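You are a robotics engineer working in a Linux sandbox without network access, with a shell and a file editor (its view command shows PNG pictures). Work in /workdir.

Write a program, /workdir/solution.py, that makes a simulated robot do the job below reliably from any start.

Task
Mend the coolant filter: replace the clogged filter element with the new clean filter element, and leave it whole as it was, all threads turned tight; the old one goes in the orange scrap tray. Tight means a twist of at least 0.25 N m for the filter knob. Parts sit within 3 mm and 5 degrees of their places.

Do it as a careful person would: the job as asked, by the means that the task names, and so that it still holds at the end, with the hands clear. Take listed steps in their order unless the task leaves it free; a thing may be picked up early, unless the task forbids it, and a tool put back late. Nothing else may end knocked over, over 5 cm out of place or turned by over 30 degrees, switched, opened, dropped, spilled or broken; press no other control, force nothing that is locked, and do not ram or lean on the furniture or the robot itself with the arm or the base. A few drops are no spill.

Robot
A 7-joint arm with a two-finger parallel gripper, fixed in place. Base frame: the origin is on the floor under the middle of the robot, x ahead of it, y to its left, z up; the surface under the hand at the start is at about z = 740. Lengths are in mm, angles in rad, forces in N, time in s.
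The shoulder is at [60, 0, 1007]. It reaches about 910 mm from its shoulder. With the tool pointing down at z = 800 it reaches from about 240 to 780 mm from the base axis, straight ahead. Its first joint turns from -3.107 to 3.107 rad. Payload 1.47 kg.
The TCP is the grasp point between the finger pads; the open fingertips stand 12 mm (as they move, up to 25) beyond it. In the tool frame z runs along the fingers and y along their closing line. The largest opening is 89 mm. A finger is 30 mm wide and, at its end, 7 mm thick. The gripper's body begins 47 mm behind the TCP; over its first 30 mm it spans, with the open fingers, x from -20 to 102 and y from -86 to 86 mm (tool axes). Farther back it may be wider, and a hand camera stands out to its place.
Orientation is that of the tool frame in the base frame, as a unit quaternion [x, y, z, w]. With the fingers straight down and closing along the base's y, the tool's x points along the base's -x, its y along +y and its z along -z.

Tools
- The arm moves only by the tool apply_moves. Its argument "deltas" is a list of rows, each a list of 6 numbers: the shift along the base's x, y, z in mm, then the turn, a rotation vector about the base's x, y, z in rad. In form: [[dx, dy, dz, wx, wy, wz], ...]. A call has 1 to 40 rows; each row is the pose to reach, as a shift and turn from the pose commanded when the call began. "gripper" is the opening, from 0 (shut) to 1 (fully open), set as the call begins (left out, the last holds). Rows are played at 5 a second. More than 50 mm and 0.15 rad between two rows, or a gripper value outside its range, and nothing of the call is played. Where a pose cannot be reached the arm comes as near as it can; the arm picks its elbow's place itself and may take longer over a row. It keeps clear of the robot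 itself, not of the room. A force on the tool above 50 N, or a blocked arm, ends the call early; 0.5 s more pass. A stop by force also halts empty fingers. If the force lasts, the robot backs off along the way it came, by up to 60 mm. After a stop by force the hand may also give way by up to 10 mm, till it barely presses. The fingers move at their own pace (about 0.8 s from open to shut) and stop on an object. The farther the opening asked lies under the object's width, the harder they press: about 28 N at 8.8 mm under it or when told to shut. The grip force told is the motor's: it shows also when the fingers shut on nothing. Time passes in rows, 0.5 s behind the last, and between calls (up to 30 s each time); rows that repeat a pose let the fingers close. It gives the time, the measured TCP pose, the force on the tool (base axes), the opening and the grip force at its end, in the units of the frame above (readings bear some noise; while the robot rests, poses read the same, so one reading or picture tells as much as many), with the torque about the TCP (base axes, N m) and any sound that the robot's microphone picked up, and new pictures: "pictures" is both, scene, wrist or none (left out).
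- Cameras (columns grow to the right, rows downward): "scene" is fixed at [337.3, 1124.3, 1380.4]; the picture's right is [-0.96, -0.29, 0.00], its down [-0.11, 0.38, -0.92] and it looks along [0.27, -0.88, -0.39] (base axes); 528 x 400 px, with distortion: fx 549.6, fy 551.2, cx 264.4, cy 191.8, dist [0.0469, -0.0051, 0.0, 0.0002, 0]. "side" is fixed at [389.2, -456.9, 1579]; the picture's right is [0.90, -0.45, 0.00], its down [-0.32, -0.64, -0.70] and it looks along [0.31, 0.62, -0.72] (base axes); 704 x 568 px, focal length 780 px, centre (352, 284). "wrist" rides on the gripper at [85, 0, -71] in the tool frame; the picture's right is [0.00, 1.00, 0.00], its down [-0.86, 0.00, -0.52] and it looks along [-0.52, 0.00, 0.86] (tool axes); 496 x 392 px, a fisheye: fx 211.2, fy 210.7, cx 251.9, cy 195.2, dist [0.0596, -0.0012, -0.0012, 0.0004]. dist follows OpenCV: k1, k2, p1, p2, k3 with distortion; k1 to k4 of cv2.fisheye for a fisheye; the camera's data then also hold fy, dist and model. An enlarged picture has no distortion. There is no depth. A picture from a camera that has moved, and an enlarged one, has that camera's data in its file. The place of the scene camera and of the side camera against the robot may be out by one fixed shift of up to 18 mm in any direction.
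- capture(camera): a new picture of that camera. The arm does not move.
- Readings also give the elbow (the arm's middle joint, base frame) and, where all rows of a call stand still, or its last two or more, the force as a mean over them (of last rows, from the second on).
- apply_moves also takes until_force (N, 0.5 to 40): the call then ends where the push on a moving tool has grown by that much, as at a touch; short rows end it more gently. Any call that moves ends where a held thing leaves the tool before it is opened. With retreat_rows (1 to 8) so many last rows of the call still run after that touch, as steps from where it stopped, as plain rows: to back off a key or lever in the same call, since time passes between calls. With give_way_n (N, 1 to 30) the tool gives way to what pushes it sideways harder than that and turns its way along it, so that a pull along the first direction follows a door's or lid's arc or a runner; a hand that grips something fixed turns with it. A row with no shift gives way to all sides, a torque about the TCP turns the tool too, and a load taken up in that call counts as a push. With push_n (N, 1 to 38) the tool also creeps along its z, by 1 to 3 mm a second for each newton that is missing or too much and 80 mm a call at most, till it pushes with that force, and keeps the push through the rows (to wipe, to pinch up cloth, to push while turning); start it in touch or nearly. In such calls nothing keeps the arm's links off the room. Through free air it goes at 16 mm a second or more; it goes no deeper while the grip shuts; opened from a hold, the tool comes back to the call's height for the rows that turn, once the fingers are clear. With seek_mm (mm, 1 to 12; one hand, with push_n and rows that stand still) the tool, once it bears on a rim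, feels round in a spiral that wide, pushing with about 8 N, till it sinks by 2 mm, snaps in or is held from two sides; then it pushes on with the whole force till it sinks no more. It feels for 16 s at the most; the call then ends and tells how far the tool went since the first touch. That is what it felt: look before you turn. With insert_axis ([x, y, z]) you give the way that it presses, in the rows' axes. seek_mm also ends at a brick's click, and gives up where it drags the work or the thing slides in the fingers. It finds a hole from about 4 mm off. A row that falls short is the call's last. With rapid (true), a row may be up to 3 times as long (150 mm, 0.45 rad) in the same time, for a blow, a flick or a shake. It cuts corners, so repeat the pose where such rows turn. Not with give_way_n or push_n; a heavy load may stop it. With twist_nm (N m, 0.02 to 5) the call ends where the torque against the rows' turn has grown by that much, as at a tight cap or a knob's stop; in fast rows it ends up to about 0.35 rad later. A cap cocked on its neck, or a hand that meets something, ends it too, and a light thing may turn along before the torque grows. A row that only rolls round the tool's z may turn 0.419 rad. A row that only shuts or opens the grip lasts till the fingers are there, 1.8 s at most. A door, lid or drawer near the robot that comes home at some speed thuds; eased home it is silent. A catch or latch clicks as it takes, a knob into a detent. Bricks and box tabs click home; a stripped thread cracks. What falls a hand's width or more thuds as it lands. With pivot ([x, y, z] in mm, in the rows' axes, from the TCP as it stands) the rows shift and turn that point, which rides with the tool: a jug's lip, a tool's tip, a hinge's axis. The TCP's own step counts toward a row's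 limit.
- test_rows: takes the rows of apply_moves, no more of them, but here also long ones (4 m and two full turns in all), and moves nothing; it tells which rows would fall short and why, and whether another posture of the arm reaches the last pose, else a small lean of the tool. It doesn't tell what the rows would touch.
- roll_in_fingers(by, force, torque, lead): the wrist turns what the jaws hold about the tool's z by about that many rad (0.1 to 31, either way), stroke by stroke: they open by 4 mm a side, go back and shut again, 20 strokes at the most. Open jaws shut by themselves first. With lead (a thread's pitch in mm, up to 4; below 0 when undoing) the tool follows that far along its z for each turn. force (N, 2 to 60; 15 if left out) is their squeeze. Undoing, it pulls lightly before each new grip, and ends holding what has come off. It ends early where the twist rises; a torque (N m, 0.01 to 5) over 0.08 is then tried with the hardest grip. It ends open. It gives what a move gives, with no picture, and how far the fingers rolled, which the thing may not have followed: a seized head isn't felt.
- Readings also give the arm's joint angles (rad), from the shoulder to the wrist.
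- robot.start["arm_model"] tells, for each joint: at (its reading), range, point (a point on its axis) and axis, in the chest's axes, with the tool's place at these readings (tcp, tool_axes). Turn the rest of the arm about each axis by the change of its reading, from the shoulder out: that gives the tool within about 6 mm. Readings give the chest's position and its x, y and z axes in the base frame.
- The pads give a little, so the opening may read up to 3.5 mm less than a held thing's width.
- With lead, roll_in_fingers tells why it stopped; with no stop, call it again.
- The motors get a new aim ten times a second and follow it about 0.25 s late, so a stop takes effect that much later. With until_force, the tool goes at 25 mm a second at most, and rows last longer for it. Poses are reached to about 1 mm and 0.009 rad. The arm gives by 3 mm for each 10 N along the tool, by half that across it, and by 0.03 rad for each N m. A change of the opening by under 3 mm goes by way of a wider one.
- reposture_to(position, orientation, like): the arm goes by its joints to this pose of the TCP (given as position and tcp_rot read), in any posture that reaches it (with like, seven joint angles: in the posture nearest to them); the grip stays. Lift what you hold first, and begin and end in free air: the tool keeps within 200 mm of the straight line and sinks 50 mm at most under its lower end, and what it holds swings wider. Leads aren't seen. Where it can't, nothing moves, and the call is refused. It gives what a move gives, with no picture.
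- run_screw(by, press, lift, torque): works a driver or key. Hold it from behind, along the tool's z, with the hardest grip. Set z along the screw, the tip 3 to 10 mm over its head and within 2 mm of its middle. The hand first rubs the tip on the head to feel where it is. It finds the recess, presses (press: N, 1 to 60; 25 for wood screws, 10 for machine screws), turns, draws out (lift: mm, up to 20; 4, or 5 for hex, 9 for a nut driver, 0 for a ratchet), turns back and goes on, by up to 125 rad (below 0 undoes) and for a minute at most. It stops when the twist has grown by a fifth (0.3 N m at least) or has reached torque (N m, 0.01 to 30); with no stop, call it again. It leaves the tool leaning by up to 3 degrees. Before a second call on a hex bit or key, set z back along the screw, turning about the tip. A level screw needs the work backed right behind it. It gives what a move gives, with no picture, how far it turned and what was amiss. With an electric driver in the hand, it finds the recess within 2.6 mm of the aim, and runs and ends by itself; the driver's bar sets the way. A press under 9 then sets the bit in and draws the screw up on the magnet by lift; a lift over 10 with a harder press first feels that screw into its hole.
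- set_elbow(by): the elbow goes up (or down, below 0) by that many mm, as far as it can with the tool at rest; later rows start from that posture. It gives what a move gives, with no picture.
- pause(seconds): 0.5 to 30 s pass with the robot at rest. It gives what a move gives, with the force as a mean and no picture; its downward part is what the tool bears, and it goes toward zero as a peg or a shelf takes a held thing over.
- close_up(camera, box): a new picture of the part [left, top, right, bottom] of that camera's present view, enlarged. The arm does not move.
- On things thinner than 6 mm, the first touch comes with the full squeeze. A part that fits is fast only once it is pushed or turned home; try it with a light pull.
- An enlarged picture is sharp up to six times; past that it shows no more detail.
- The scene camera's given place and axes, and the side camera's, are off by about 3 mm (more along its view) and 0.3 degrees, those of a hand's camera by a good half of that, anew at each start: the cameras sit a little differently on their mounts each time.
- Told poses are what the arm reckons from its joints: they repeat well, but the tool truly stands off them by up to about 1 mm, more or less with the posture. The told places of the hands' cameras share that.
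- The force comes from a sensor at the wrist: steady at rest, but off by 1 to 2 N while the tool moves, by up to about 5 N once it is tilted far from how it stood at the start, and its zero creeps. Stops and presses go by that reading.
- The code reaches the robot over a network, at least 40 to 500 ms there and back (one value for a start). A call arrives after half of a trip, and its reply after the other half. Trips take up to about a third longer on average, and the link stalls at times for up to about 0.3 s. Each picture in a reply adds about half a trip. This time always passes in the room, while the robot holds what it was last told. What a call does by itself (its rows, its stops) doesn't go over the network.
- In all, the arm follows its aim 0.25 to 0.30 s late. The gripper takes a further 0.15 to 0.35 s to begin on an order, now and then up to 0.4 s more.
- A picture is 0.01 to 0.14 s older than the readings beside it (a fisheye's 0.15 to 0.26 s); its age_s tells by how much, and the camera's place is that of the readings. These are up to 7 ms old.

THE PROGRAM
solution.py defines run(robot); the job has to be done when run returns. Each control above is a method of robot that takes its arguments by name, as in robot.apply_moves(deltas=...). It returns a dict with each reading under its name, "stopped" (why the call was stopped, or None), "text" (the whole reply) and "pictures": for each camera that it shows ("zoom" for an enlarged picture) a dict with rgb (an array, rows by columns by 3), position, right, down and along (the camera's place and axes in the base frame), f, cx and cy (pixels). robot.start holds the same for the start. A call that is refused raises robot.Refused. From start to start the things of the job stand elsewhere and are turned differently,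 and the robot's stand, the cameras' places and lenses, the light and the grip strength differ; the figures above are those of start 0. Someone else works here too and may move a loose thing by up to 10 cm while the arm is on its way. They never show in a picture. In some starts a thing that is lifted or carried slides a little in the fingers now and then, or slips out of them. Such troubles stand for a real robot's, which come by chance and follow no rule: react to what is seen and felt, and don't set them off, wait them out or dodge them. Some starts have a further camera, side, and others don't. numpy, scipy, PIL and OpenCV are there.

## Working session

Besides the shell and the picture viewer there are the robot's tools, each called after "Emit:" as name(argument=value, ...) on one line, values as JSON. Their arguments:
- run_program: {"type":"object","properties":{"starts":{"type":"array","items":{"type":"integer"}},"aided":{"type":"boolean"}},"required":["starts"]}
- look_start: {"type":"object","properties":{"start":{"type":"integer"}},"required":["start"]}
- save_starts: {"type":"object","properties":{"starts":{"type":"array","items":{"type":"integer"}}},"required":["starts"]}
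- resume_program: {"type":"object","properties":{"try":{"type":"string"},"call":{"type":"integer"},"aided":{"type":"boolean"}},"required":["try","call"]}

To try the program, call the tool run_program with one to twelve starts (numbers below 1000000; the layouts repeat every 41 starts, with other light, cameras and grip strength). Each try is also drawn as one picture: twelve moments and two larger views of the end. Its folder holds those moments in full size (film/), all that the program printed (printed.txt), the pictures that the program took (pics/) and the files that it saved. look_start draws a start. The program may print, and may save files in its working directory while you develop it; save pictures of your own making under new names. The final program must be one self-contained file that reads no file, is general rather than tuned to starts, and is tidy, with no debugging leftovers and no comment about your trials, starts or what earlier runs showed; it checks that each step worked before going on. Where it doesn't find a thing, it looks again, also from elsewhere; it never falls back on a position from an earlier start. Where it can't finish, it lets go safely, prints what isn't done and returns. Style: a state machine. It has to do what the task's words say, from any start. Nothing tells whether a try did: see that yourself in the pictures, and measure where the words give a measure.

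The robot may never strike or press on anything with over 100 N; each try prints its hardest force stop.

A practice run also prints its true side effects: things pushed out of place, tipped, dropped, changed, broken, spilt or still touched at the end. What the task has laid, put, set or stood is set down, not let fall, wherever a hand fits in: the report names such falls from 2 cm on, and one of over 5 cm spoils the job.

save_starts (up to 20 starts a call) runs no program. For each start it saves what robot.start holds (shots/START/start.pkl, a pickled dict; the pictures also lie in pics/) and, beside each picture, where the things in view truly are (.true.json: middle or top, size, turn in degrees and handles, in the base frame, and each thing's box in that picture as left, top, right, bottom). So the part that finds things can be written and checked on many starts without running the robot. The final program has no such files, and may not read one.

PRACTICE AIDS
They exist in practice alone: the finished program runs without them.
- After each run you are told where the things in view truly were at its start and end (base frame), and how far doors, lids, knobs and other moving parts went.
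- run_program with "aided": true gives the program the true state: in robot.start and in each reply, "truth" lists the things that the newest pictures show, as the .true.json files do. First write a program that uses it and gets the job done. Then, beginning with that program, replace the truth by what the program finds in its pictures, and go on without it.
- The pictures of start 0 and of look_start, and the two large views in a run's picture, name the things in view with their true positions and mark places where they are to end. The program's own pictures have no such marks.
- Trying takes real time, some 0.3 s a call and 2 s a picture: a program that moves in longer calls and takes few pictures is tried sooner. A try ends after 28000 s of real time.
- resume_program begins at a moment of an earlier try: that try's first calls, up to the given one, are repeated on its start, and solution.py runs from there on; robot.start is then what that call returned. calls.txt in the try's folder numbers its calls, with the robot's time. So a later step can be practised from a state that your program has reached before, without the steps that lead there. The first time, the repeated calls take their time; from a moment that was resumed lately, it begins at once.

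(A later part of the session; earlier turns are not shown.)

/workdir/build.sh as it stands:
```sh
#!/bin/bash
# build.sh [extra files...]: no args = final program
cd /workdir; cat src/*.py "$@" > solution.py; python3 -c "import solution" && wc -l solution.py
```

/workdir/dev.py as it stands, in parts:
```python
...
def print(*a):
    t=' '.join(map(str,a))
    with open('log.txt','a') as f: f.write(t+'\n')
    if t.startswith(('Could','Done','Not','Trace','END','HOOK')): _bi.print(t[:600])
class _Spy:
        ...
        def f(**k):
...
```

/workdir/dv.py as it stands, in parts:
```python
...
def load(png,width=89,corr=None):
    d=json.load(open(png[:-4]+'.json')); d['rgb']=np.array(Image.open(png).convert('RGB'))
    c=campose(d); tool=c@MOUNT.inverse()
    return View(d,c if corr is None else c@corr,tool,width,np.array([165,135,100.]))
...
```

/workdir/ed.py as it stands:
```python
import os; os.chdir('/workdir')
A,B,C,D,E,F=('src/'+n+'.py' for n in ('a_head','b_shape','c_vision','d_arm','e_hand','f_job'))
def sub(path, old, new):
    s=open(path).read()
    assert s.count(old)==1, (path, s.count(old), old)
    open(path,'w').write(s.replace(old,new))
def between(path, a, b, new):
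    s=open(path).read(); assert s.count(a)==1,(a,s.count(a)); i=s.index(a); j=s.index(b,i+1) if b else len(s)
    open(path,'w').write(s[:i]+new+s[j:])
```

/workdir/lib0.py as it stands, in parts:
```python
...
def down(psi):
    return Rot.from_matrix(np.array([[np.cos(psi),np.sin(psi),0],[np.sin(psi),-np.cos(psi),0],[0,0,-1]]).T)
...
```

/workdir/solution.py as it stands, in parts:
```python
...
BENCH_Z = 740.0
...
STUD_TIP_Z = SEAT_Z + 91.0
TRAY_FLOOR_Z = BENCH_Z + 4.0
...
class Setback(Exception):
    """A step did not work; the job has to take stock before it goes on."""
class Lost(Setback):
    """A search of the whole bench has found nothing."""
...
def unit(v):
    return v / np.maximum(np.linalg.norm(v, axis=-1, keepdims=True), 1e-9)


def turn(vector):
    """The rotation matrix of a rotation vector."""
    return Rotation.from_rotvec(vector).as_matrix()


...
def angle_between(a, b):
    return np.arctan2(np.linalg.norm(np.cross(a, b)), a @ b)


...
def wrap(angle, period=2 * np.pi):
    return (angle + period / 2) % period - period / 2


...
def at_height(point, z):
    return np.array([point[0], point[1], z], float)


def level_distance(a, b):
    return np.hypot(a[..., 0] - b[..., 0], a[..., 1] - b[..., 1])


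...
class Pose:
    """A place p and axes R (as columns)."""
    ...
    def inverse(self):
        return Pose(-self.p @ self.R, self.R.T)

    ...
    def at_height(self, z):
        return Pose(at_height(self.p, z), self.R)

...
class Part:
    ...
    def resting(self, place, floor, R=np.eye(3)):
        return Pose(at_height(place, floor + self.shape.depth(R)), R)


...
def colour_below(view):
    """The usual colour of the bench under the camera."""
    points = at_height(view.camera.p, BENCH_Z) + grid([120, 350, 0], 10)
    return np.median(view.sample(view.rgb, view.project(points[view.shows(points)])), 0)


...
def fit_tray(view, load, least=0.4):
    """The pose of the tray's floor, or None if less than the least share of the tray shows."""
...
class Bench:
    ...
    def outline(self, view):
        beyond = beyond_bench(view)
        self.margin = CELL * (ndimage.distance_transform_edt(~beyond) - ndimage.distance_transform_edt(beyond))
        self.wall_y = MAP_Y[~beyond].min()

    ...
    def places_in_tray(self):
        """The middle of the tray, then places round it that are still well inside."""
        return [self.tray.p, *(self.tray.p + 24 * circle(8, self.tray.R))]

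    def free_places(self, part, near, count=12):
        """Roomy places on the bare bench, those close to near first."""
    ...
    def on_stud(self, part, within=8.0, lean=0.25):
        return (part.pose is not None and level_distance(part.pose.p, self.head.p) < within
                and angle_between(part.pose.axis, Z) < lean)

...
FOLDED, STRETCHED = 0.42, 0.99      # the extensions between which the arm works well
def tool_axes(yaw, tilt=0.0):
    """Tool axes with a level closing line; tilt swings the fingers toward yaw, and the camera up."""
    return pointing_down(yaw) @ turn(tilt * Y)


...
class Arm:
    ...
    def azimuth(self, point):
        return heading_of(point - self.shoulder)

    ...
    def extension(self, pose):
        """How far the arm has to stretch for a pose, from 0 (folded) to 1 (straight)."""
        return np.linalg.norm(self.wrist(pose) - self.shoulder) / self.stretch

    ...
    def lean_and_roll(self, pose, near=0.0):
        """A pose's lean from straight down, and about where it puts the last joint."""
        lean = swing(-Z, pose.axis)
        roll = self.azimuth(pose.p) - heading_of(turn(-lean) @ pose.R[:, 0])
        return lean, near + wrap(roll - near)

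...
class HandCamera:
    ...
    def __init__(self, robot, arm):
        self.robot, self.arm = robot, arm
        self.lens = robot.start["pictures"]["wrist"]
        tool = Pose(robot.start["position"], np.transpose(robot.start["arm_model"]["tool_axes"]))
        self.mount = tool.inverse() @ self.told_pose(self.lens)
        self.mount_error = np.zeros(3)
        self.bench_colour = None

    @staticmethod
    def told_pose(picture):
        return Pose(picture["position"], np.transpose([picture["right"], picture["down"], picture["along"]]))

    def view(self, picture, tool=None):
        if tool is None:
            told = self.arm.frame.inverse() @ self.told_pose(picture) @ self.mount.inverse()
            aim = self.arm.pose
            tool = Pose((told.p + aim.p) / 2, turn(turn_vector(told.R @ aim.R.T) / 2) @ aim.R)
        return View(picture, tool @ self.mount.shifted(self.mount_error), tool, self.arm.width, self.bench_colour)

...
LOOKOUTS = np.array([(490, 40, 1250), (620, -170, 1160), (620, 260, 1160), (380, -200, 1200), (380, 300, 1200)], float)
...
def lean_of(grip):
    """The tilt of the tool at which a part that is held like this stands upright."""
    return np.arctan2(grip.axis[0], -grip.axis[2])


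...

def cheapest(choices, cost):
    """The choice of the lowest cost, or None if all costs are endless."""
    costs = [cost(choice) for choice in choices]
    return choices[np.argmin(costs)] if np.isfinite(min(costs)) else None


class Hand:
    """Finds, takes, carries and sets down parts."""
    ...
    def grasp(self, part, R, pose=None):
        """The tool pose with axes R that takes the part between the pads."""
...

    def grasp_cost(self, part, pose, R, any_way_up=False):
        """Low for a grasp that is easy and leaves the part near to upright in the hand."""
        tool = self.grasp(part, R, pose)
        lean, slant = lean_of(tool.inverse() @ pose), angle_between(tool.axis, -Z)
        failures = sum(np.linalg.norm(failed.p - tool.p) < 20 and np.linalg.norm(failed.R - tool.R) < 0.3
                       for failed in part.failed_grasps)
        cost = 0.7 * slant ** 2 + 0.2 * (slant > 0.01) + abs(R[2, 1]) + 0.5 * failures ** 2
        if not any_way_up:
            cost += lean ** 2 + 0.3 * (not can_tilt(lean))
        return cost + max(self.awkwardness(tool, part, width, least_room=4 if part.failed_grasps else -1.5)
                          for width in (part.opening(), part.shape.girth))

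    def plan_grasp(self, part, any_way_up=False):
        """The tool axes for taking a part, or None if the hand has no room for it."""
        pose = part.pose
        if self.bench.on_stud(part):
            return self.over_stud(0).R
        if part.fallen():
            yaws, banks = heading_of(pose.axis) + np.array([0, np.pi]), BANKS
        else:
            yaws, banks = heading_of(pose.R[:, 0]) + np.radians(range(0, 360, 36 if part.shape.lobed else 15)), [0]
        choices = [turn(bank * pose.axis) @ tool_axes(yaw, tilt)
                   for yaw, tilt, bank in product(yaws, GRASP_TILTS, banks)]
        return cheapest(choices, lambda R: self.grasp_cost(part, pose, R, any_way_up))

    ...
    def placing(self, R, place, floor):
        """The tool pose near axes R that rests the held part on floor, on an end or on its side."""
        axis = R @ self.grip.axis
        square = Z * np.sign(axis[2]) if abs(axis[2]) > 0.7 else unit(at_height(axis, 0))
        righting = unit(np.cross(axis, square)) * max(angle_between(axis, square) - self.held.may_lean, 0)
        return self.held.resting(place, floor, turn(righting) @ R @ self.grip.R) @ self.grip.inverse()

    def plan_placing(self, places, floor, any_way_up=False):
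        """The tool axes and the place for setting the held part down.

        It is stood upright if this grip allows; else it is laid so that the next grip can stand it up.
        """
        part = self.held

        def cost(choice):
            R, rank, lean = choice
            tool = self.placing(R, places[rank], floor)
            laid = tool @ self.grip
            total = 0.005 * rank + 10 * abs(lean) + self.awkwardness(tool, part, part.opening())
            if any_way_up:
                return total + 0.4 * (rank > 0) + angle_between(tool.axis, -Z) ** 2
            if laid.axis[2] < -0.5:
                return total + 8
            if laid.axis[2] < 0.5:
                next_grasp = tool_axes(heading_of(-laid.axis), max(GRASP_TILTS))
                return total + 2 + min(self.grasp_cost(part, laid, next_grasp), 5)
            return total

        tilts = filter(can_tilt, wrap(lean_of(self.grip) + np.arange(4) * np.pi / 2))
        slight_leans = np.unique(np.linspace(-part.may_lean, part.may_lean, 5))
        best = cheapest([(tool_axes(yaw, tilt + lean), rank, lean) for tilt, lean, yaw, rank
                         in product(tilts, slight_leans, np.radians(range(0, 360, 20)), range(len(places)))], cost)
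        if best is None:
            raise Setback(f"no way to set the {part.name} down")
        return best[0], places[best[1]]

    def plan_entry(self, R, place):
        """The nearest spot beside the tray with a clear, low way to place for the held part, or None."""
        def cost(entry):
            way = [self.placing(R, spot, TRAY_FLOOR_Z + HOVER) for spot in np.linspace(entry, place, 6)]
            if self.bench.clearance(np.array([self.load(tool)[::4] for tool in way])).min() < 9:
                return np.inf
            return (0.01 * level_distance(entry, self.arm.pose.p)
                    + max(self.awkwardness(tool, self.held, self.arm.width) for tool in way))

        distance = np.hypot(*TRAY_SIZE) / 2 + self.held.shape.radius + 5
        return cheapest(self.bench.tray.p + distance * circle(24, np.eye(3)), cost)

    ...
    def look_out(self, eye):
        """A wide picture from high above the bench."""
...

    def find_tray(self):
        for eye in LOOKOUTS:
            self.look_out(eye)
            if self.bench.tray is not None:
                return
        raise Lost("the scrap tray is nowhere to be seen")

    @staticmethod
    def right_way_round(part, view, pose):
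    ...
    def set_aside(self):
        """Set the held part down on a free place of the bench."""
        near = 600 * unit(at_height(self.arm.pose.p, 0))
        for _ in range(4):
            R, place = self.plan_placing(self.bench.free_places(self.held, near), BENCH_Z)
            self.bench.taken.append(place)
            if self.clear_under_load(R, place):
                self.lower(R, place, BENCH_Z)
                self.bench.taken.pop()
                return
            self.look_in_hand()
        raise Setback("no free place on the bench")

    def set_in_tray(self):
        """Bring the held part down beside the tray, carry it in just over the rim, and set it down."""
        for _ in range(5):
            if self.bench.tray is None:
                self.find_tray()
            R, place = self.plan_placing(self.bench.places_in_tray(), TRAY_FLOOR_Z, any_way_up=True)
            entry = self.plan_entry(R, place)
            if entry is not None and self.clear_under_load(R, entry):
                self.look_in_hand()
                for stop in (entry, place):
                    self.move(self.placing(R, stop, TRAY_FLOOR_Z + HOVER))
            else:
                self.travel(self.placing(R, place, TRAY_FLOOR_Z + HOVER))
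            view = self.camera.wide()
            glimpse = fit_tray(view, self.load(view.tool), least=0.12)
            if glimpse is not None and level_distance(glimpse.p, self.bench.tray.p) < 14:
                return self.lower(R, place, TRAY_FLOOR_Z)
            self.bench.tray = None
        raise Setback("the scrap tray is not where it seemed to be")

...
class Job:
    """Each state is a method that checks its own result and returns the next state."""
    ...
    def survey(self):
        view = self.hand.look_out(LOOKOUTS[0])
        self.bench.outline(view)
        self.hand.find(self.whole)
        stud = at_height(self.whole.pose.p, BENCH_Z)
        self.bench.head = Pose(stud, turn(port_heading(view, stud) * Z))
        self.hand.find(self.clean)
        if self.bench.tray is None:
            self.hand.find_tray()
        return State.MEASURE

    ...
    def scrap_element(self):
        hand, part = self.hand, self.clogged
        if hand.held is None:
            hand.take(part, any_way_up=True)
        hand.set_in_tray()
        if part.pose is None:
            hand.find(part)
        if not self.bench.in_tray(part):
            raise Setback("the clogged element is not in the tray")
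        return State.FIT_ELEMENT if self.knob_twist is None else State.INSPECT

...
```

View /workdir/runs/039_start37/film.png

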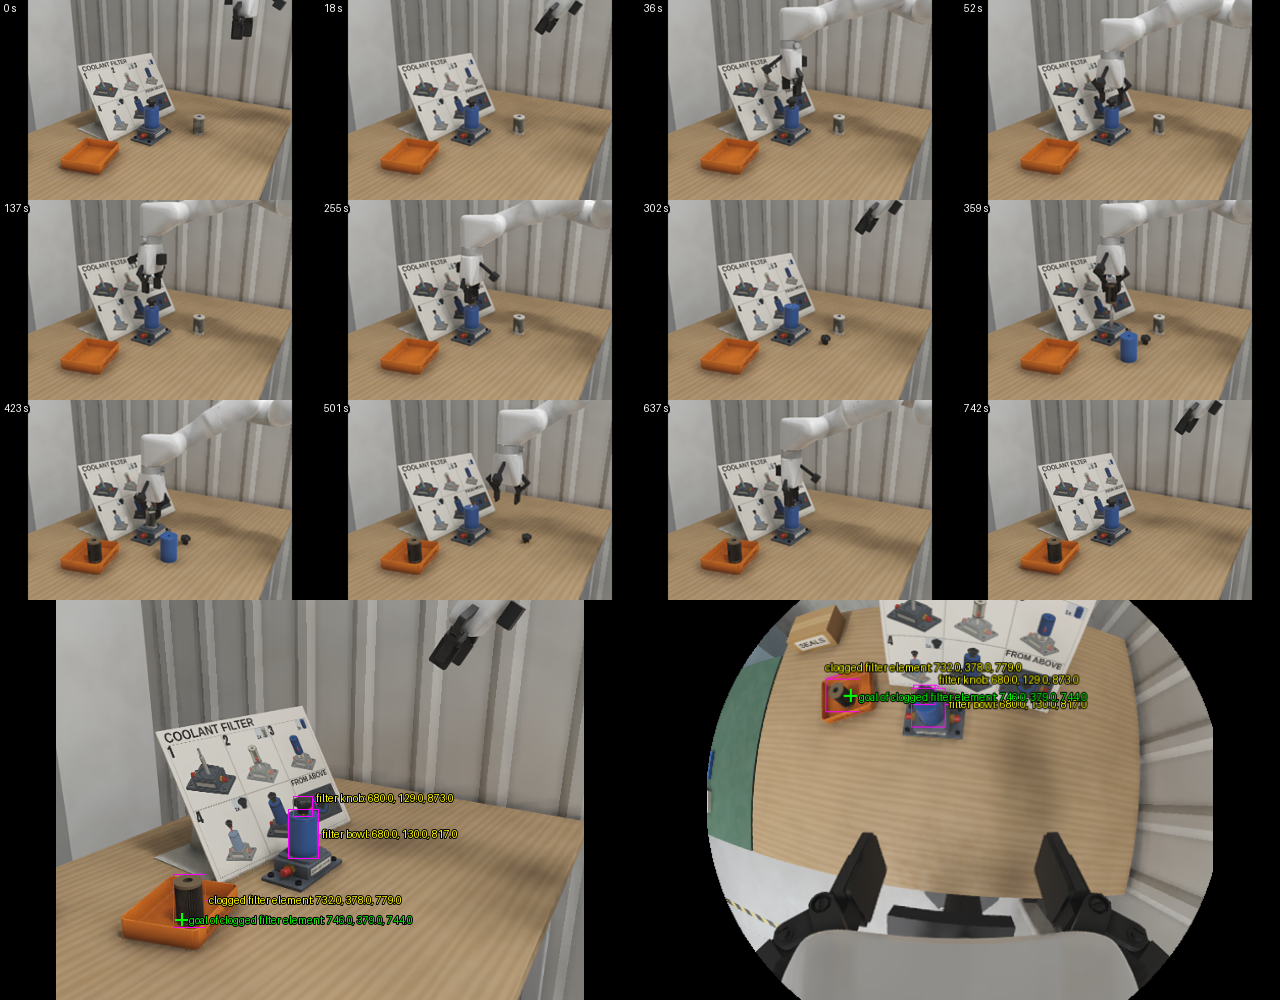

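```bash
cd /workdir && cat > e4.py <<'E'
from ed import *
s=open(E).read().replace('any_way_up','for_tray'); open(E,'w').write(s)
s=open(F).read().replace('any_way_up','for_tray'); open(F,'w').write(s)
sub(E,'''def cheapest(choices''','''def resting_tilts(grip):
    """The tilts of the tool at which a part that is held like this can be set down."""
    return list(filter(can_tilt, wrap(lean_of(grip) + np.arange(4) * np.pi / 2)))


def cheapest(choices''')
sub(E,'''    def grasp_cost(self, part, pose, R, for_tray=False):
        """Low for a grasp that is easy and leaves the part near to upright in the hand."""
        tool = self.grasp(part, R, pose)
        lean, slant = lean_of(tool.inverse() @ pose), angle_between(tool.axis, -Z)
''','''    def short_of_tray(self, tilt):
        """How much more than it can the arm would have to stretch to get over the tray with the tool at this tilt."""
        over = at_height(self.bench.tray.p, STUD_TIP_Z + 40)
        return max(self.arm.extension(Pose(over, tool_axes(self.arm.azimuth(over), tilt))) - STRETCHED, 0.0)

    def grasp_cost(self, part, pose, R, for_tray=False):
        """Low for a grasp that is easy and either gets the part to the tray or leaves it near to upright."""
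        tool = self.grasp(part, R, pose)
        grip = tool.inverse() @ pose
        lean, slant = lean_of(grip), angle_between(tool.axis, -Z)
''')
sub(E,'''        if not for_tray:
            cost += lean''','''        if for_tray:
            cost += 30 * self.short_of_tray(max(0.0, *resting_tilts(grip)))
        else:
            cost += lean''')
sub(E,'''        if self.bench.on_stud(part):
            return self.over_stud''','''        if self.bench.on_stud(part) and not (for_tray and self.short_of_tray(0.0)):
            return self.over_stud''')
sub(E,'''the place for setting the held part down.

''','''the place for setting the held part down, or None if there is no way.

''')
sub(E,'''        tilts = filter(can_tilt, wrap(lean_of(self.grip) + np.arange(4) * np.pi / 2))
''','''        tilts, yaws = resting_tilts(self.grip), np.radians(range(0, 360, 20))
''')
between(E,'''        best = cheapest([(tool_axes(yaw, tilt + lean)''','''
    def plan_entry''','''        best = cheapest([(tool_axes(yaw, tilt + lean), rank, lean)
                         for tilt, lean, yaw, rank in product(tilts, slight_leans, yaws, range(len(places)))], cost)
        return None if best is None else (best[0], places[best[1]])
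''')
sub(E,'''            R, place = self.plan_placing(self.bench.free_places(self.held, near), BENCH_Z)
''','''            plan = self.plan_placing(self.bench.free_places(self.held, near), BENCH_Z)
            if plan is None:
                break
            R, place = plan
''')
sub(E,'''        raise Setback("no free place on the bench")''','''        raise Setback(f"no free place on the bench for the {self.held.name}")''')
sub(E,'''            R, place = self.plan_placing(self.bench.places_in_tray(), TRAY_FLOOR_Z, for_tray=True)
''','''            plan = self.plan_placing(self.bench.places_in_tray(), TRAY_FLOOR_Z, for_tray=True)
            if plan is None:
                self.set_aside()
                raise Setback("the scrap tray is out of reach with this grip")
            R, place = plan
''')
sub(F,'''        hand, part = self.hand, self.clogged
        if hand.held is None:
''','''        hand, part = self.hand, self.clogged
        hand.find_tray()
        if hand.held is None:
''')
between(E,'''    def find_tray(self):''','''
    @staticmethod
    def right_way''','''    def find_tray(self):
        """Search for the tray unless its place is known."""
        for eye in LOOKOUTS:
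            if self.bench.tray is None:
                self.look_out(eye)
        if self.bench.tray is None:
            raise Lost("the scrap tray is nowhere to be seen")
''')
sub(E,'''            if self.bench.tray is None:
                self.find_tray()
            plan''','''            self.find_tray()
            plan''')
sub(F,'''        if self.bench.tray is None:
            self.hand.find_tray()
''','''        self.hand.find_tray()
''')
E
python3 e4.py && ./build.sh && awk 'length>120' solution.py && cat > t44.py <<'E'
import glob,pickle,numpy as np,json
exec(''.join(open(f).read() for f in sorted(glob.glob('/workdir/src/*.py'))))
np.set_printoptions(precision=2,suppress=True)
import dv
class Rb: start=pickle.load(open('shots/23/start.pkl','rb'))
j=Job(Rb); f=sorted(glob.glob('runs/039_start37/pics/*_wrist.png'))[-1]; v=dv.load(f); v.bench_colour=colour_below(v); print(v.camera.p)
j.bench.outline(v); t0=fit_tray(v,None); print(t0.p)
j.bench.head=Pose([680,130,740],turn(Z*np.pi/2)); h=j.hand; c=j.clogged
for start in (c.resting(j.bench.head.p,776), c.resting([560,250],740), c.resting([560,250],740,turn(np.pi/2*X)), c.resting([560,250],740,turn(np.pi/2*Y))):
  for r in (660,690,700,705,710,720,750,784,820,850,880,900):
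    j.bench.tray=Pose(at_height(j.arm.shoulder+r*unit(np.array([686,379,0.])),744),t0.R)
    h.held=None; c.pose=start; R=h.plan_grasp(c,True); g=h.grasp(c,R)
    h.held=c; h.grip=g.inverse()@c.pose; c.pose=None
    plan=h.plan_placing(j.bench.places_in_tray(),TRAY_FLOOR_Z,True)
    o=f"{r} grasp slant {np.degrees(angle_between(g.axis,-Z)):.0f} roll {j.arm.lean_and_roll(g)[1]:.1f} lean {np.degrees(lean_of(h.grip)):.0f}"
    if plan is None: print(o,'NONE'); continue
    tool=h.placing(*plan,744); print(o,f"-> off {level_distance(plan[1],j.bench.tray.p):.0f} lean {angle_between((tool@h.grip).axis,Z):.2f} slant {np.degrees(angle_between(tool.axis,-Z)):.0f} entry {h.plan_entry(*plan) is not None}")
E
python3 t44.py
```

```text
1848 solution.py
[ 489.9   40.7 1249.8]
[744. 380. 744.]
660 grasp slant 0 roll -1.6 lean 0 -> off 0 lean 0.00 slant 0 entry True
690 grasp slant 0 roll -1.6 lean 0 -> off 24 lean 0.00 slant 0 entry True
700 grasp slant 0 roll -1.6 lean 0 -> off 24 lean 0.00 slant 0 entry True
705 grasp slant 0 roll -1.6 lean 0 -> off 24 lean 0.00 slant 0 entry True
710 grasp slant 10 roll -1.6 lean 10 -> off 0 lean 0.00 slant 10 entry True
720 grasp slant 10 roll -1.6 lean 10 -> off 0 lean 0.00 slant 10 entry True
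750 grasp slant 20 roll -1.6 lean 20 -> off 0 lean 0.00 slant 20 entry True
784 grasp slant 20 roll -1.6 lean 20 -> off 0 lean 0.00 slant 20 entry True
820 grasp slant 30 roll -1.6 lean -30 -> off 24 lean 0.00 slant 30 entry True
850 grasp slant 30 roll -1.6 lean -30 -> off 24 lean 1.57 slant 60 entry True
880 grasp slant 30 roll -1.6 lean -30 -> off 0 lean 1.46 slant 54 entry True
900 grasp slant 30 roll -1.6 lean -30 -> off 24 lean 1.35 slant 47 entry True
660 grasp slant 0 roll 0.2 lean 0 -> off 0 lean 0.00 slant 0 entry True
690 grasp slant 0 roll -1.6 lean 0 -> off 24 lean 0.00 slant 0 entry True
700 grasp slant 0 roll -1.6 lean 0 -> off 24 lean 0.00 slant 0 entry True
705 grasp slant 0 roll -1.6 lean 0 -> off 24 lean 0.00 slant 0 entry True
710 grasp slant 10 roll -1.6 lean 10 -> off 0 lean 0.00 slant 10 entry True
720 grasp slant 10 roll -1.6 lean 10 -> off 0 lean 0.00 slant 10 entry True
750 grasp slant 20 roll -1.6 lean 20 -> off 0 lean 0.00 slant 20 entry True
784 grasp slant 20 roll -1.6 lean 20 -> off 0 lean 0.00 slant 20 entry True
820 grasp slant 30 roll -1.6 lean -30 -> off 24 lean 0.00 slant 30 entry True
850 grasp slant 30 roll -1.6 lean -30 -> off 24 lean 1.57 slant 60 entry True
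880 grasp slant 30 roll -1.6 lean -30 -> off 0 lean 1.46 slant 54 entry True
900 grasp slant 30 roll -1.6 lean -30 -> off 24 lean 1.35 slant 47 entry TrueTraceback (most recent call last):
  File "/workdir/t44.py", line 12, in <module>
    h.held=None; c.pose=start; R=h.plan_grasp(c,True); g=h.grasp(c,R)
                                                         ~~~~~~~^^^^^
  File "<string>", line 1143, in grasp
TypeError: 'NoneType' object is not subscriptable
```

```bash
cd /workdir && cat > e5.py <<'E'
from ed import *
between(E,'def resting_tilts','def cheapest','')
sub(E,'self.short_of_tray(max(0.0, *resting_tilts(grip)))','self.short_of_tray(max(wrap(lean, np.pi / 2), 0.0))')
sub(E,'''        grip = tool.inverse() @ pose
        lean, slant = lean_of(grip),''','''        lean, slant = lean_of(tool.inverse() @ pose),''')
sub(E,'''        tilts, yaws = resting_tilts(self.grip), np.radians(range(0, 360, 20))
''','''        tilts = filter(can_tilt, wrap(lean_of(self.grip) + np.arange(4) * np.pi / 2))
        yaws = np.radians(range(0, 360, 20))
''')
sub(E,'''"""How much more than it can the arm would have to stretch to get over the tray with the tool at this tilt."""''','''"""By what share of its length the arm falls short of the tray with the tool at this tilt."""''')
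E
python3 e5.py && ./build.sh && awk 'length>120' solution.py; sed -i 's/\[560,250\]/[520,60]/g; s/(660,690,700,705,710,720,750,784,820,850,880,900)/(660,706,708,784,820,850,880)/' t44.py; python3 t44.py
cat > h_far.py <<'E'


def _hook(job,spy):
    k=int(abs(spy.start['position'][0]))%3; f=Hand.short_of_tray
    print('HOOK mode',k)
    if k==1:    # as if the tray had been moved out after the element was taken
        job.clogged.may_lean=0.0
        Hand.short_of_tray=lambda self,tilt: 0.0 if self.bench.on_stud(job.clogged) else f(self,tilt)
    if k==2:    # as if it stood further out
        Hand.short_of_tray=lambda self,tilt: max(0.52-tilt,0)*0.4
E
./build.sh dev.py h_far.py
```

```text
1843 solution.py
[ 489.9   40.7 1249.8]
[744. 380. 744.]
660 grasp slant 0 roll -1.6 lean 0 -> off 0 lean 0.00 slant 0 entry True
706 grasp slant 0 roll -1.6 lean 0 -> off 24 lean 0.00 slant 0 entry True
708 grasp slant 10 roll -1.6 lean 10 -> off 0 lean 0.00 slant 10 entry True
784 grasp slant 20 roll -1.6 lean 20 -> off 0 lean 0.00 slant 20 entry True
820 grasp slant 30 roll -1.6 lean 30 -> off 0 lean 0.00 slant 30 entry True
850 grasp slant 40 roll -1.6 lean 40 -> off 0 lean 0.00 slant 40 entry True
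880 grasp slant 40 roll -1.6 lean 40 -> off 24 lean 0.00 slant 40 entry True
660 grasp slant 0 roll -1.4 lean 0 -> off 0 lean 0.00 slant 0 entry True
706 grasp slant 0 roll -1.4 lean 0 -> off 24 lean 0.00 slant 0 entry True
708 grasp slant 10 roll -1.4 lean 10 -> off 0 lean 0.00 slant 10 entry True
784 grasp slant 20 roll -1.4 lean 20 -> off 0 lean 0.00 slant 20 entry True
820 grasp slant 30 roll -1.5 lean 30 -> off 0 lean 0.00 slant 30 entry True
850 grasp slant 40 roll -1.5 lean 40 -> off 0 lean 0.00 slant 40 entry True
880 grasp slant 40 roll -1.5 lean 40 -> off 24 lean 0.00 slant 40 entry True
660 grasp slant 0 roll -1.4 lean -90 -> off 0 lean 1.57 slant 0 entry True
706 grasp slant 0 roll -1.4 lean -90 -> off 24 lean 1.57 slant 0 entry True
708 grasp slant 10 roll -1.5 lean -80 -> off 0 lean 1.57 slant 10 entry True
784 grasp slant 20 roll -1.5 lean -70 -> off 0 lean 1.57 slant 20 entry True
820 grasp slant 30 roll -1.5 lean -60 -> off 0 lean 1.57 slant 30 entry True
850 grasp slant 40 roll -1.5 lean -50 -> off 0 lean 1.57 slant 40 entry True
880 grasp slant 40 roll -1.5 lean -50 -> off 24 lean 1.57 slant 40 entry True
660 grasp slant 0 roll 0.1 lean 90 -> off 0 lean 1.57 slant 0 entry True
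706 grasp slant 0 roll 0.1 lean 90 -> off 24 lean 1.57 slant 0 entry True
708 grasp slant 10 roll 0.1 lean 100 -> off 0 lean 1.57 slant 10 entry True
784 grasp slant 20 roll 0.1 lean 110 -> off 0 lean 1.57 slant 20 entry True
820 grasp slant 38 roll 0.0 lean 120 -> off 0 lean 1.57 slant 30 entry True
850 grasp slant 38 roll 0.0 lean 120 -> off 24 lean 1.57 slant 30 entry True
880 grasp slant 38 roll 0.0 lean 120 -> off 24 lean 1.46 slant 36 entry True
1923 solution.py
```

Emit:
run_program(starts=[37,78,119,160,201,242,283,76,117,74,75,41], aided=true)

```text
start 37: the program ran to its end; ended at 655 s after 234 calls; force stops 0; side effects: none; picture: runs/040_start37/film.png
truly, at the start (base frame, mm): clean filter element middle [539.0, 8.0, 775.0], turned -146.0 degrees; filter bowl middle [680.0, 130.0, 817.0], turned -90.0 degrees; filter knob middle [679.0, 130.0, 873.0], turned -90.0 degrees; orange scrap tray top [746.0, 379.0, 744.0], turned -74.0 degrees
truly, at the end (base frame, mm): clean filter element middle [680.0, 131.0, 811.0], turned -138.0 degrees; filter bowl middle [680.0, 130.0, 817.0], turned -83.0 degrees; filter knob middle [680.0, 129.0, 873.0], turned -20.0 degrees; clogged filter element middle [744.0, 381.0, 779.0], turned -135.0 degrees; orange scrap tray top [746.0, 379.0, 744.0], turned -74.0 degrees
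HOOK mode 0
HOOK heading 0.09 t 10.2
Done: the element is changed, the old one is in the tray, the knob bears 0.43 N m.
END INSPECT {}

start 78: the program ran to its end; ended at 682 s after 255 calls; force stops 0; side effects: none; picture: runs/040_start78/film.png
truly, at the start (base frame, mm): clean filter element middle [539.0, 8.0, 775.0], turned -146.0 degrees; filter bowl middle [680.0, 130.0, 817.0], turned -90.0 degrees; filter knob middle [679.0, 130.0, 873.0], turned -90.0 degrees; orange scrap tray top [746.0, 379.0, 744.0], turned -74.0 degrees
truly, at the end (base frame, mm): clean filter element middle [681.0, 131.0, 811.0], turned -129.0 degrees; filter bowl middle [680.0, 130.0, 817.0], turned -92.0 degrees; filter knob middle [680.0, 129.0, 873.0], turned -22.0 degrees; clogged filter element middle [746.0, 383.0, 779.0], turned -156.0 degrees; orange scrap tray top [746.0, 379.0, 744.0], turned -74.0 degrees
HOOK mode 1
HOOK heading -0.37 t 8.0
Could not put the clogged element in the scrap tray: the scrap tray is out of reach with this grip
Done: the element is changed, the old one is in the tray, the knob bears 0.48 N m.
END INSPECT {'SCRAP_ELEMENT': 1}

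start 119: the program ran to its end; ended at 744 s after 236 calls; force stops 0; side effects: none; picture: runs/040_start119/film.png
truly, at the start (base frame, mm): clean filter element middle [539.0, 8.0, 775.0], turned -146.0 degrees; filter bowl middle [680.0, 130.0, 817.0], turned -90.0 degrees; filter knob middle [679.0, 130.0, 873.0], turned -90.0 degrees; orange scrap tray top [746.0, 379.0, 744.0], turned -74.0 degrees
truly, at the end (base frame, mm): clean filter element middle [681.0, 130.0, 811.0], turned -133.0 degrees; filter bowl middle [681.0, 130.0, 817.0], turned -82.0 degrees; filter knob middle [680.0, 129.0, 873.0], turned -22.0 degrees; clogged filter element middle [741.0, 376.0, 779.0], turned -135.0 degrees; orange scrap tray top [746.0, 379.0, 744.0], turned -74.0 degrees
HOOK mode 0
HOOK heading -0.05 t 13.0
Done: the element is changed, the old one is in the tray, the knob bears 0.54 N m.
END INSPECT {}

start 160: the program ran to its end; ended at 727 s after 245 calls; force stops 0; side effects: none; picture: runs/040_start160/film.png
truly, at the start (base frame, mm): clean filter element middle [539.0, 8.0, 775.0], turned -146.0 degrees; filter bowl middle [680.0, 130.0, 817.0], turned -90.0 degrees; filter knob middle [679.0, 130.0, 873.0], turned -90.0 degrees; orange scrap tray top [746.0, 379.0, 744.0], turned -74.0 degrees
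truly, at the end (base frame, mm): clean filter element middle [680.0, 130.0, 811.0], turned -146.0 degrees; filter bowl middle [680.0, 130.0, 817.0], turned -88.0 degrees; filter knob middle [679.0, 129.0, 873.0], turned -23.0 degrees; clogged filter element middle [745.0, 383.0, 779.0], turned -115.0 degrees; orange scrap tray top [746.0, 379.0, 744.0], turned -74.0 degrees
HOOK mode 2
HOOK heading -0.13 t 11.0
Done: the element is changed, the old one is in the tray, the knob bears 0.43 N m.
END INSPECT {}

start 201: the program ran to its end; ended at 846 s after 288 calls; force stops 0; side effects: none; picture: runs/040_start201/film.png
truly, at the start (base frame, mm): clean filter element middle [539.0, 8.0, 775.0], turned -146.0 degrees; filter bowl middle [680.0, 130.0, 817.0], turned -90.0 degrees; filter knob middle [679.0, 130.0, 873.0], turned -90.0 degrees; orange scrap tray top [746.0, 379.0, 744.0], turned -74.0 degrees
truly, at the end (base frame, mm): clean filter element middle [681.0, 130.0, 811.0], turned -144.0 degrees; filter bowl middle [680.0, 130.0, 817.0], turned -85.0 degrees; filter knob middle [679.0, 129.0, 873.0], turned -27.0 degrees; clogged filter element middle [743.0, 377.0, 779.0], turned -131.0 degrees; orange scrap tray top [746.0, 379.0, 744.0], turned -74.0 degrees
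HOOK mode 1
HOOK heading -0.28 t 11.7
Could not put the clogged element in the scrap tray: the scrap tray is out of reach with this grip
Could not put the clogged element in the scrap tray: a move was stopped: stopped in row 8: the held thing left the tool; the commanded pose is now the measured one
Done: the element is changed, the old one is in the tray, the knob bears 0.51 N m.
END INSPECT {'SCRAP_ELEMENT': 2}

start 242: the program ran to its end; ended at 666 s after 241 calls; force stops 0; side effects: none; picture: runs/040_start242/film.png
truly, at the start (base frame, mm): clean filter element middle [539.0, 8.0, 775.0], turned -146.0 degrees; filter bowl middle [680.0, 130.0, 817.0], turned -90.0 degrees; filter knob middle [679.0, 130.0, 873.0], turned -90.0 degrees; orange scrap tray top [746.0, 379.0, 744.0], turned -74.0 degrees
truly, at the end (base frame, mm): clean filter element middle [681.0, 130.0, 811.0], turned -136.0 degrees; filter bowl middle [680.0, 131.0, 817.0], turned -90.0 degrees; filter knob middle [680.0, 129.0, 873.0], turned -20.0 degrees; clogged filter element middle [747.0, 378.0, 779.0], turned -135.0 degrees; orange scrap tray top [746.0, 379.0, 744.0], turned -74.0 degrees
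HOOK mode 0
HOOK heading -0.52 t 10.1
Done: the element is changed, the old one is in the tray, the knob bears 0.42 N m.
END INSPECT {}

start 283: the program ran to its end; ended at 807 s after 271 calls; force stops 0; side effects: none; picture: runs/040_start283/film.png
truly, at the start (base frame, mm): clean filter element middle [539.0, 8.0, 775.0], turned -146.0 degrees; filter bowl middle [680.0, 130.0, 817.0], turned -90.0 degrees; filter knob middle [679.0, 130.0, 873.0], turned -90.0 degrees; orange scrap tray top [746.0, 379.0, 744.0], turned -74.0 degrees
truly, at the end (base frame, mm): clean filter element middle [680.0, 130.0, 811.0], turned -128.0 degrees; filter bowl middle [680.0, 130.0, 817.0], turned -90.0 degrees; filter knob middle [679.0, 129.0, 873.0], turned -23.0 degrees; clogged filter element middle [747.0, 380.0, 779.0], turned -137.0 degrees; orange scrap tray top [746.0, 379.0, 744.0], turned -74.0 degrees
HOOK mode 1
HOOK heading -0.36 t 11.8
Could not put the clogged element in the scrap tray: the scrap tray is out of reach with this grip
Done: the element is changed, the old one is in the tray, the knob bears 0.53 N m.
END INSPECT {'SCRAP_ELEMENT': 1}

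start 76: the program ran to its end; ended at 747 s after 236 calls; force stops 0; side effects: none; picture: runs/040_start76/film.png
truly, at the start (base frame, mm): clean filter element middle [637.0, -142.0, 775.0], turned 5.0 degrees; filter bowl middle [680.0, 80.0, 817.0], turned -90.0 degrees; filter knob middle [679.0, 80.0, 873.0], turned -90.0 degrees; orange scrap tray top [687.0, 322.0, 744.0], turned -90.0 degrees
truly, at the end (base frame, mm): clean filter element middle [680.0, 81.0, 811.0], turned 27.0 degrees; filter bowl middle [681.0, 80.0, 817.0], turned -82.0 degrees; filter knob middle [679.0, 79.0, 873.0], turned -27.0 degrees; clogged filter element middle [670.0, 304.0, 779.0], turned -28.0 degrees; orange scrap tray top [687.0, 322.0, 744.0], turned -90.0 degrees
HOOK mode 1
HOOK heading 0.14 t 12.2
Done: the element is changed, the old one is in the tray, the knob bears 0.43 N m.
END INSPECT {}

start 117: the program ran to its end; ended at 693 s after 234 calls; force stops 0; side effects: none; picture: runs/040_start117/film.png
truly, at the start (base frame, mm): clean filter element middle [637.0, -142.0, 775.0], turned 5.0 degrees; filter bowl middle [680.0, 80.0, 817.0], turned -90.0 degrees; filter knob middle [679.0, 80.0, 873.0], turned -90.0 degrees; orange scrap tray top [687.0, 322.0, 744.0], turned -90.0 degrees
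truly, at the end (base frame, mm): clean filter element middle [680.0, 81.0, 811.0], turned 25.0 degrees; filter bowl middle [681.0, 80.0, 817.0], turned -91.0 degrees; filter knob middle [679.0, 79.0, 873.0], turned -24.0 degrees; clogged filter element middle [667.0, 304.0, 779.0], turned -20.0 degrees; orange scrap tray top [687.0, 322.0, 744.0], turned -90.0 degrees
HOOK mode 0
HOOK heading 0.03 t 10.8
Done: the element is changed, the old one is in the tray, the knob bears 0.46 N m.
END INSPECT {}

start 74: the program ran to its end; ended at 649 s after 232 calls; force stops 0; side effects: none; picture: runs/040_start74/film.png
truly, at the start (base frame, mm): clean filter element middle [526.0, 66.0, 775.0], turned 73.0 degrees; filter bowl middle [680.0, 130.0, 817.0], turned -90.0 degrees; filter knob middle [679.0, 130.0, 873.0], turned -90.0 degrees; orange scrap tray top [625.0, 404.0, 744.0], turned -52.0 degrees
truly, at the end (base frame, mm): clean filter element middle [680.0, 130.0, 811.0], turned 69.0 degrees; filter bowl middle [680.0, 129.0, 817.0], turned -101.0 degrees; filter knob middle [680.0, 129.0, 873.0], turned -20.0 degrees; clogged filter element middle [625.0, 406.0, 779.0], turned -75.0 degrees; orange scrap tray top [625.0, 404.0, 744.0], turned -52.0 degrees
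HOOK mode 2
HOOK heading -0.66 t 11.1
Done: the element is changed, the old one is in the tray, the knob bears 0.46 N m.
END INSPECT {}

start 75: the program ran to its end; ended at 656 s after 238 calls; force stops 0; side effects: none; picture: runs/040_start75/film.png
truly, at the start (base frame, mm): clean filter element middle [41.0, -685.0, 775.0], turned -82.0 degrees; filter bowl middle [80.0, -580.0, 817.0], turned 180.0 degrees; filter knob middle [80.0, -579.0, 873.0], turned 180.0 degrees; orange scrap tray top [369.0, -562.0, 744.0], turned -143.0 degrees
truly, at the end (base frame, mm): clean filter element middle [81.0, -580.0, 811.0], turned -75.0 degrees; filter bowl middle [80.0, -581.0, 817.0], turned -171.0 degrees; filter knob middle [79.0, -579.0, 873.0], turned -121.0 degrees; clogged filter element middle [367.0, -561.0, 779.0], turned -157.0 degrees; orange scrap tray top [369.0, -562.0, 744.0], turned -143.0 degrees
HOOK mode 0
HOOK heading -90.16 t 7.9
Done: the element is changed, the old one is in the tray, the knob bears 0.46 N m.
END INSPECT {}

start 41: the program ran to its end; ended at 649 s after 232 calls; force stops 0; side effects: none; picture: runs/040_start41/film.png
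truly, at the start (base frame, mm): clean filter element middle [621.0, 6.0, 775.0], turned 100.0 degrees; filter bowl middle [730.0, 30.0, 817.0], turned -90.0 degrees; filter knob middle [729.0, 30.0, 873.0], turned -90.0 degrees; orange scrap tray top [648.0, 258.0, 744.0], turned -55.0 degrees
truly, at the end (base frame, mm): clean filter element middle [730.0, 30.0, 811.0], turned 97.0 degrees; filter bowl middle [731.0, 31.0, 817.0], turned -91.0 degrees; filter knob middle [729.0, 29.0, 873.0], turned -28.0 degrees; clogged filter element middle [647.0, 257.0, 779.0], turned -62.0 degrees; orange scrap tray top [648.0, 258.0, 744.0], turned -55.0 degrees
HOOK mode 0
HOOK heading 0.03 t 11.0
Done: the element is changed, the old one is in the tray, the knob bears 0.48 N m.
END INSPECT {}
```

```bash
cd /workdir && ./build.sh && cp solution.py fallback_041.py && rm -rf src_041 && cp -r src src_041 && grep -c reposture runs/037_start{29,70,111,193,275,480}/calls.txt runs/039_start{521,34}/calls.txt runs/040_start75/calls.txt; grep -h -A1 reposture runs/037_start{29,70,111,193,275,480}/log.txt runs/040_start75/log.txt | cut -c1-420 | head -6
```

```text
1843 solution.py
runs/037_start29/calls.txt:3
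runs/037_start70/calls.txt:2
runs/037_start111/calls.txt:2
runs/037_start193/calls.txt:2
runs/037_start275/calls.txt:1
runs/037_start480/calls.txt:1
runs/039_start521/calls.txt:1
runs/039_start34/calls.txt:2
runs/040_start75/calls.txt:2
   [26] t=42.8 reposture_to {'position': [162.86786272686484, -490.8824012871982, 1057.0], 'like': [-1.3643827089610967, 0.2, 0.0, 1.7, 0.0, 1.3, -2.4], 'orientation': [0.8689059356745991, 0.4949772469007535, 0.0, 0.0]} p=[162.9, -490.7, 1057.5] F=[-0.2, 0.1, 0.2] M=[-0.01, -0.03, 0.0] w=88.9 g=0.1 q=[-1.4, 0.1, 0.0, 1.7, 0.0, 1.4, -2.4] el=[75.0, -72.0, 1295.0] q7=-2.4
   [27] t=44.8 7 {'gripper': 1.0} p=[178.7, -579.0, 926.8] F=[-0.2, 0.2, -0.3] M=[-0.03, -0.04, 0.01] w=88.9 g=0.0 q=[-1.4, 0.4, -0.0, 1.6, 0.0, 1.1, -2.4] el=[96.0, -170.0, 1249.0] q7=-2.402
--
   [192] t=505.4 reposture_to {'position': [163.4830760653223, -490.7694527049637, 1057.0], 'like': [-1.3631357009149836, 0.2, 0.0, 1.7, 0.0, 1.3, -1.5708294613970928], 'orientation': [0.9946127567580328, 0.10366033037853141, 0.0, 0.0]} p=[163.8, -490.6, 1057.3] F=[-0.2, -0.3, -0.6] M=[0.04, -0.03, 0.01] w=60.5 g=0.1 q=[-1.3, 0.1, -0.1, 1.7, 0.0, 1.4, -1.6] el=[77.0, -72.0, 1295.0] q7=-1.573
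   [193] t=507.4 7 {'gripper': np.float64(0.68)} p=[179.2, -579.8, 956.6] F=[-0.4, -0.4, -0.6] M=[0.05, -0.05, 0.01] w=60.5 g=0.0 q=[-1.3, 0.4, -0.0, 1.5, 0.0, 1.2, -1.6] el=[97.0, -164.0, 1253.0] q7=-1.583
--
```

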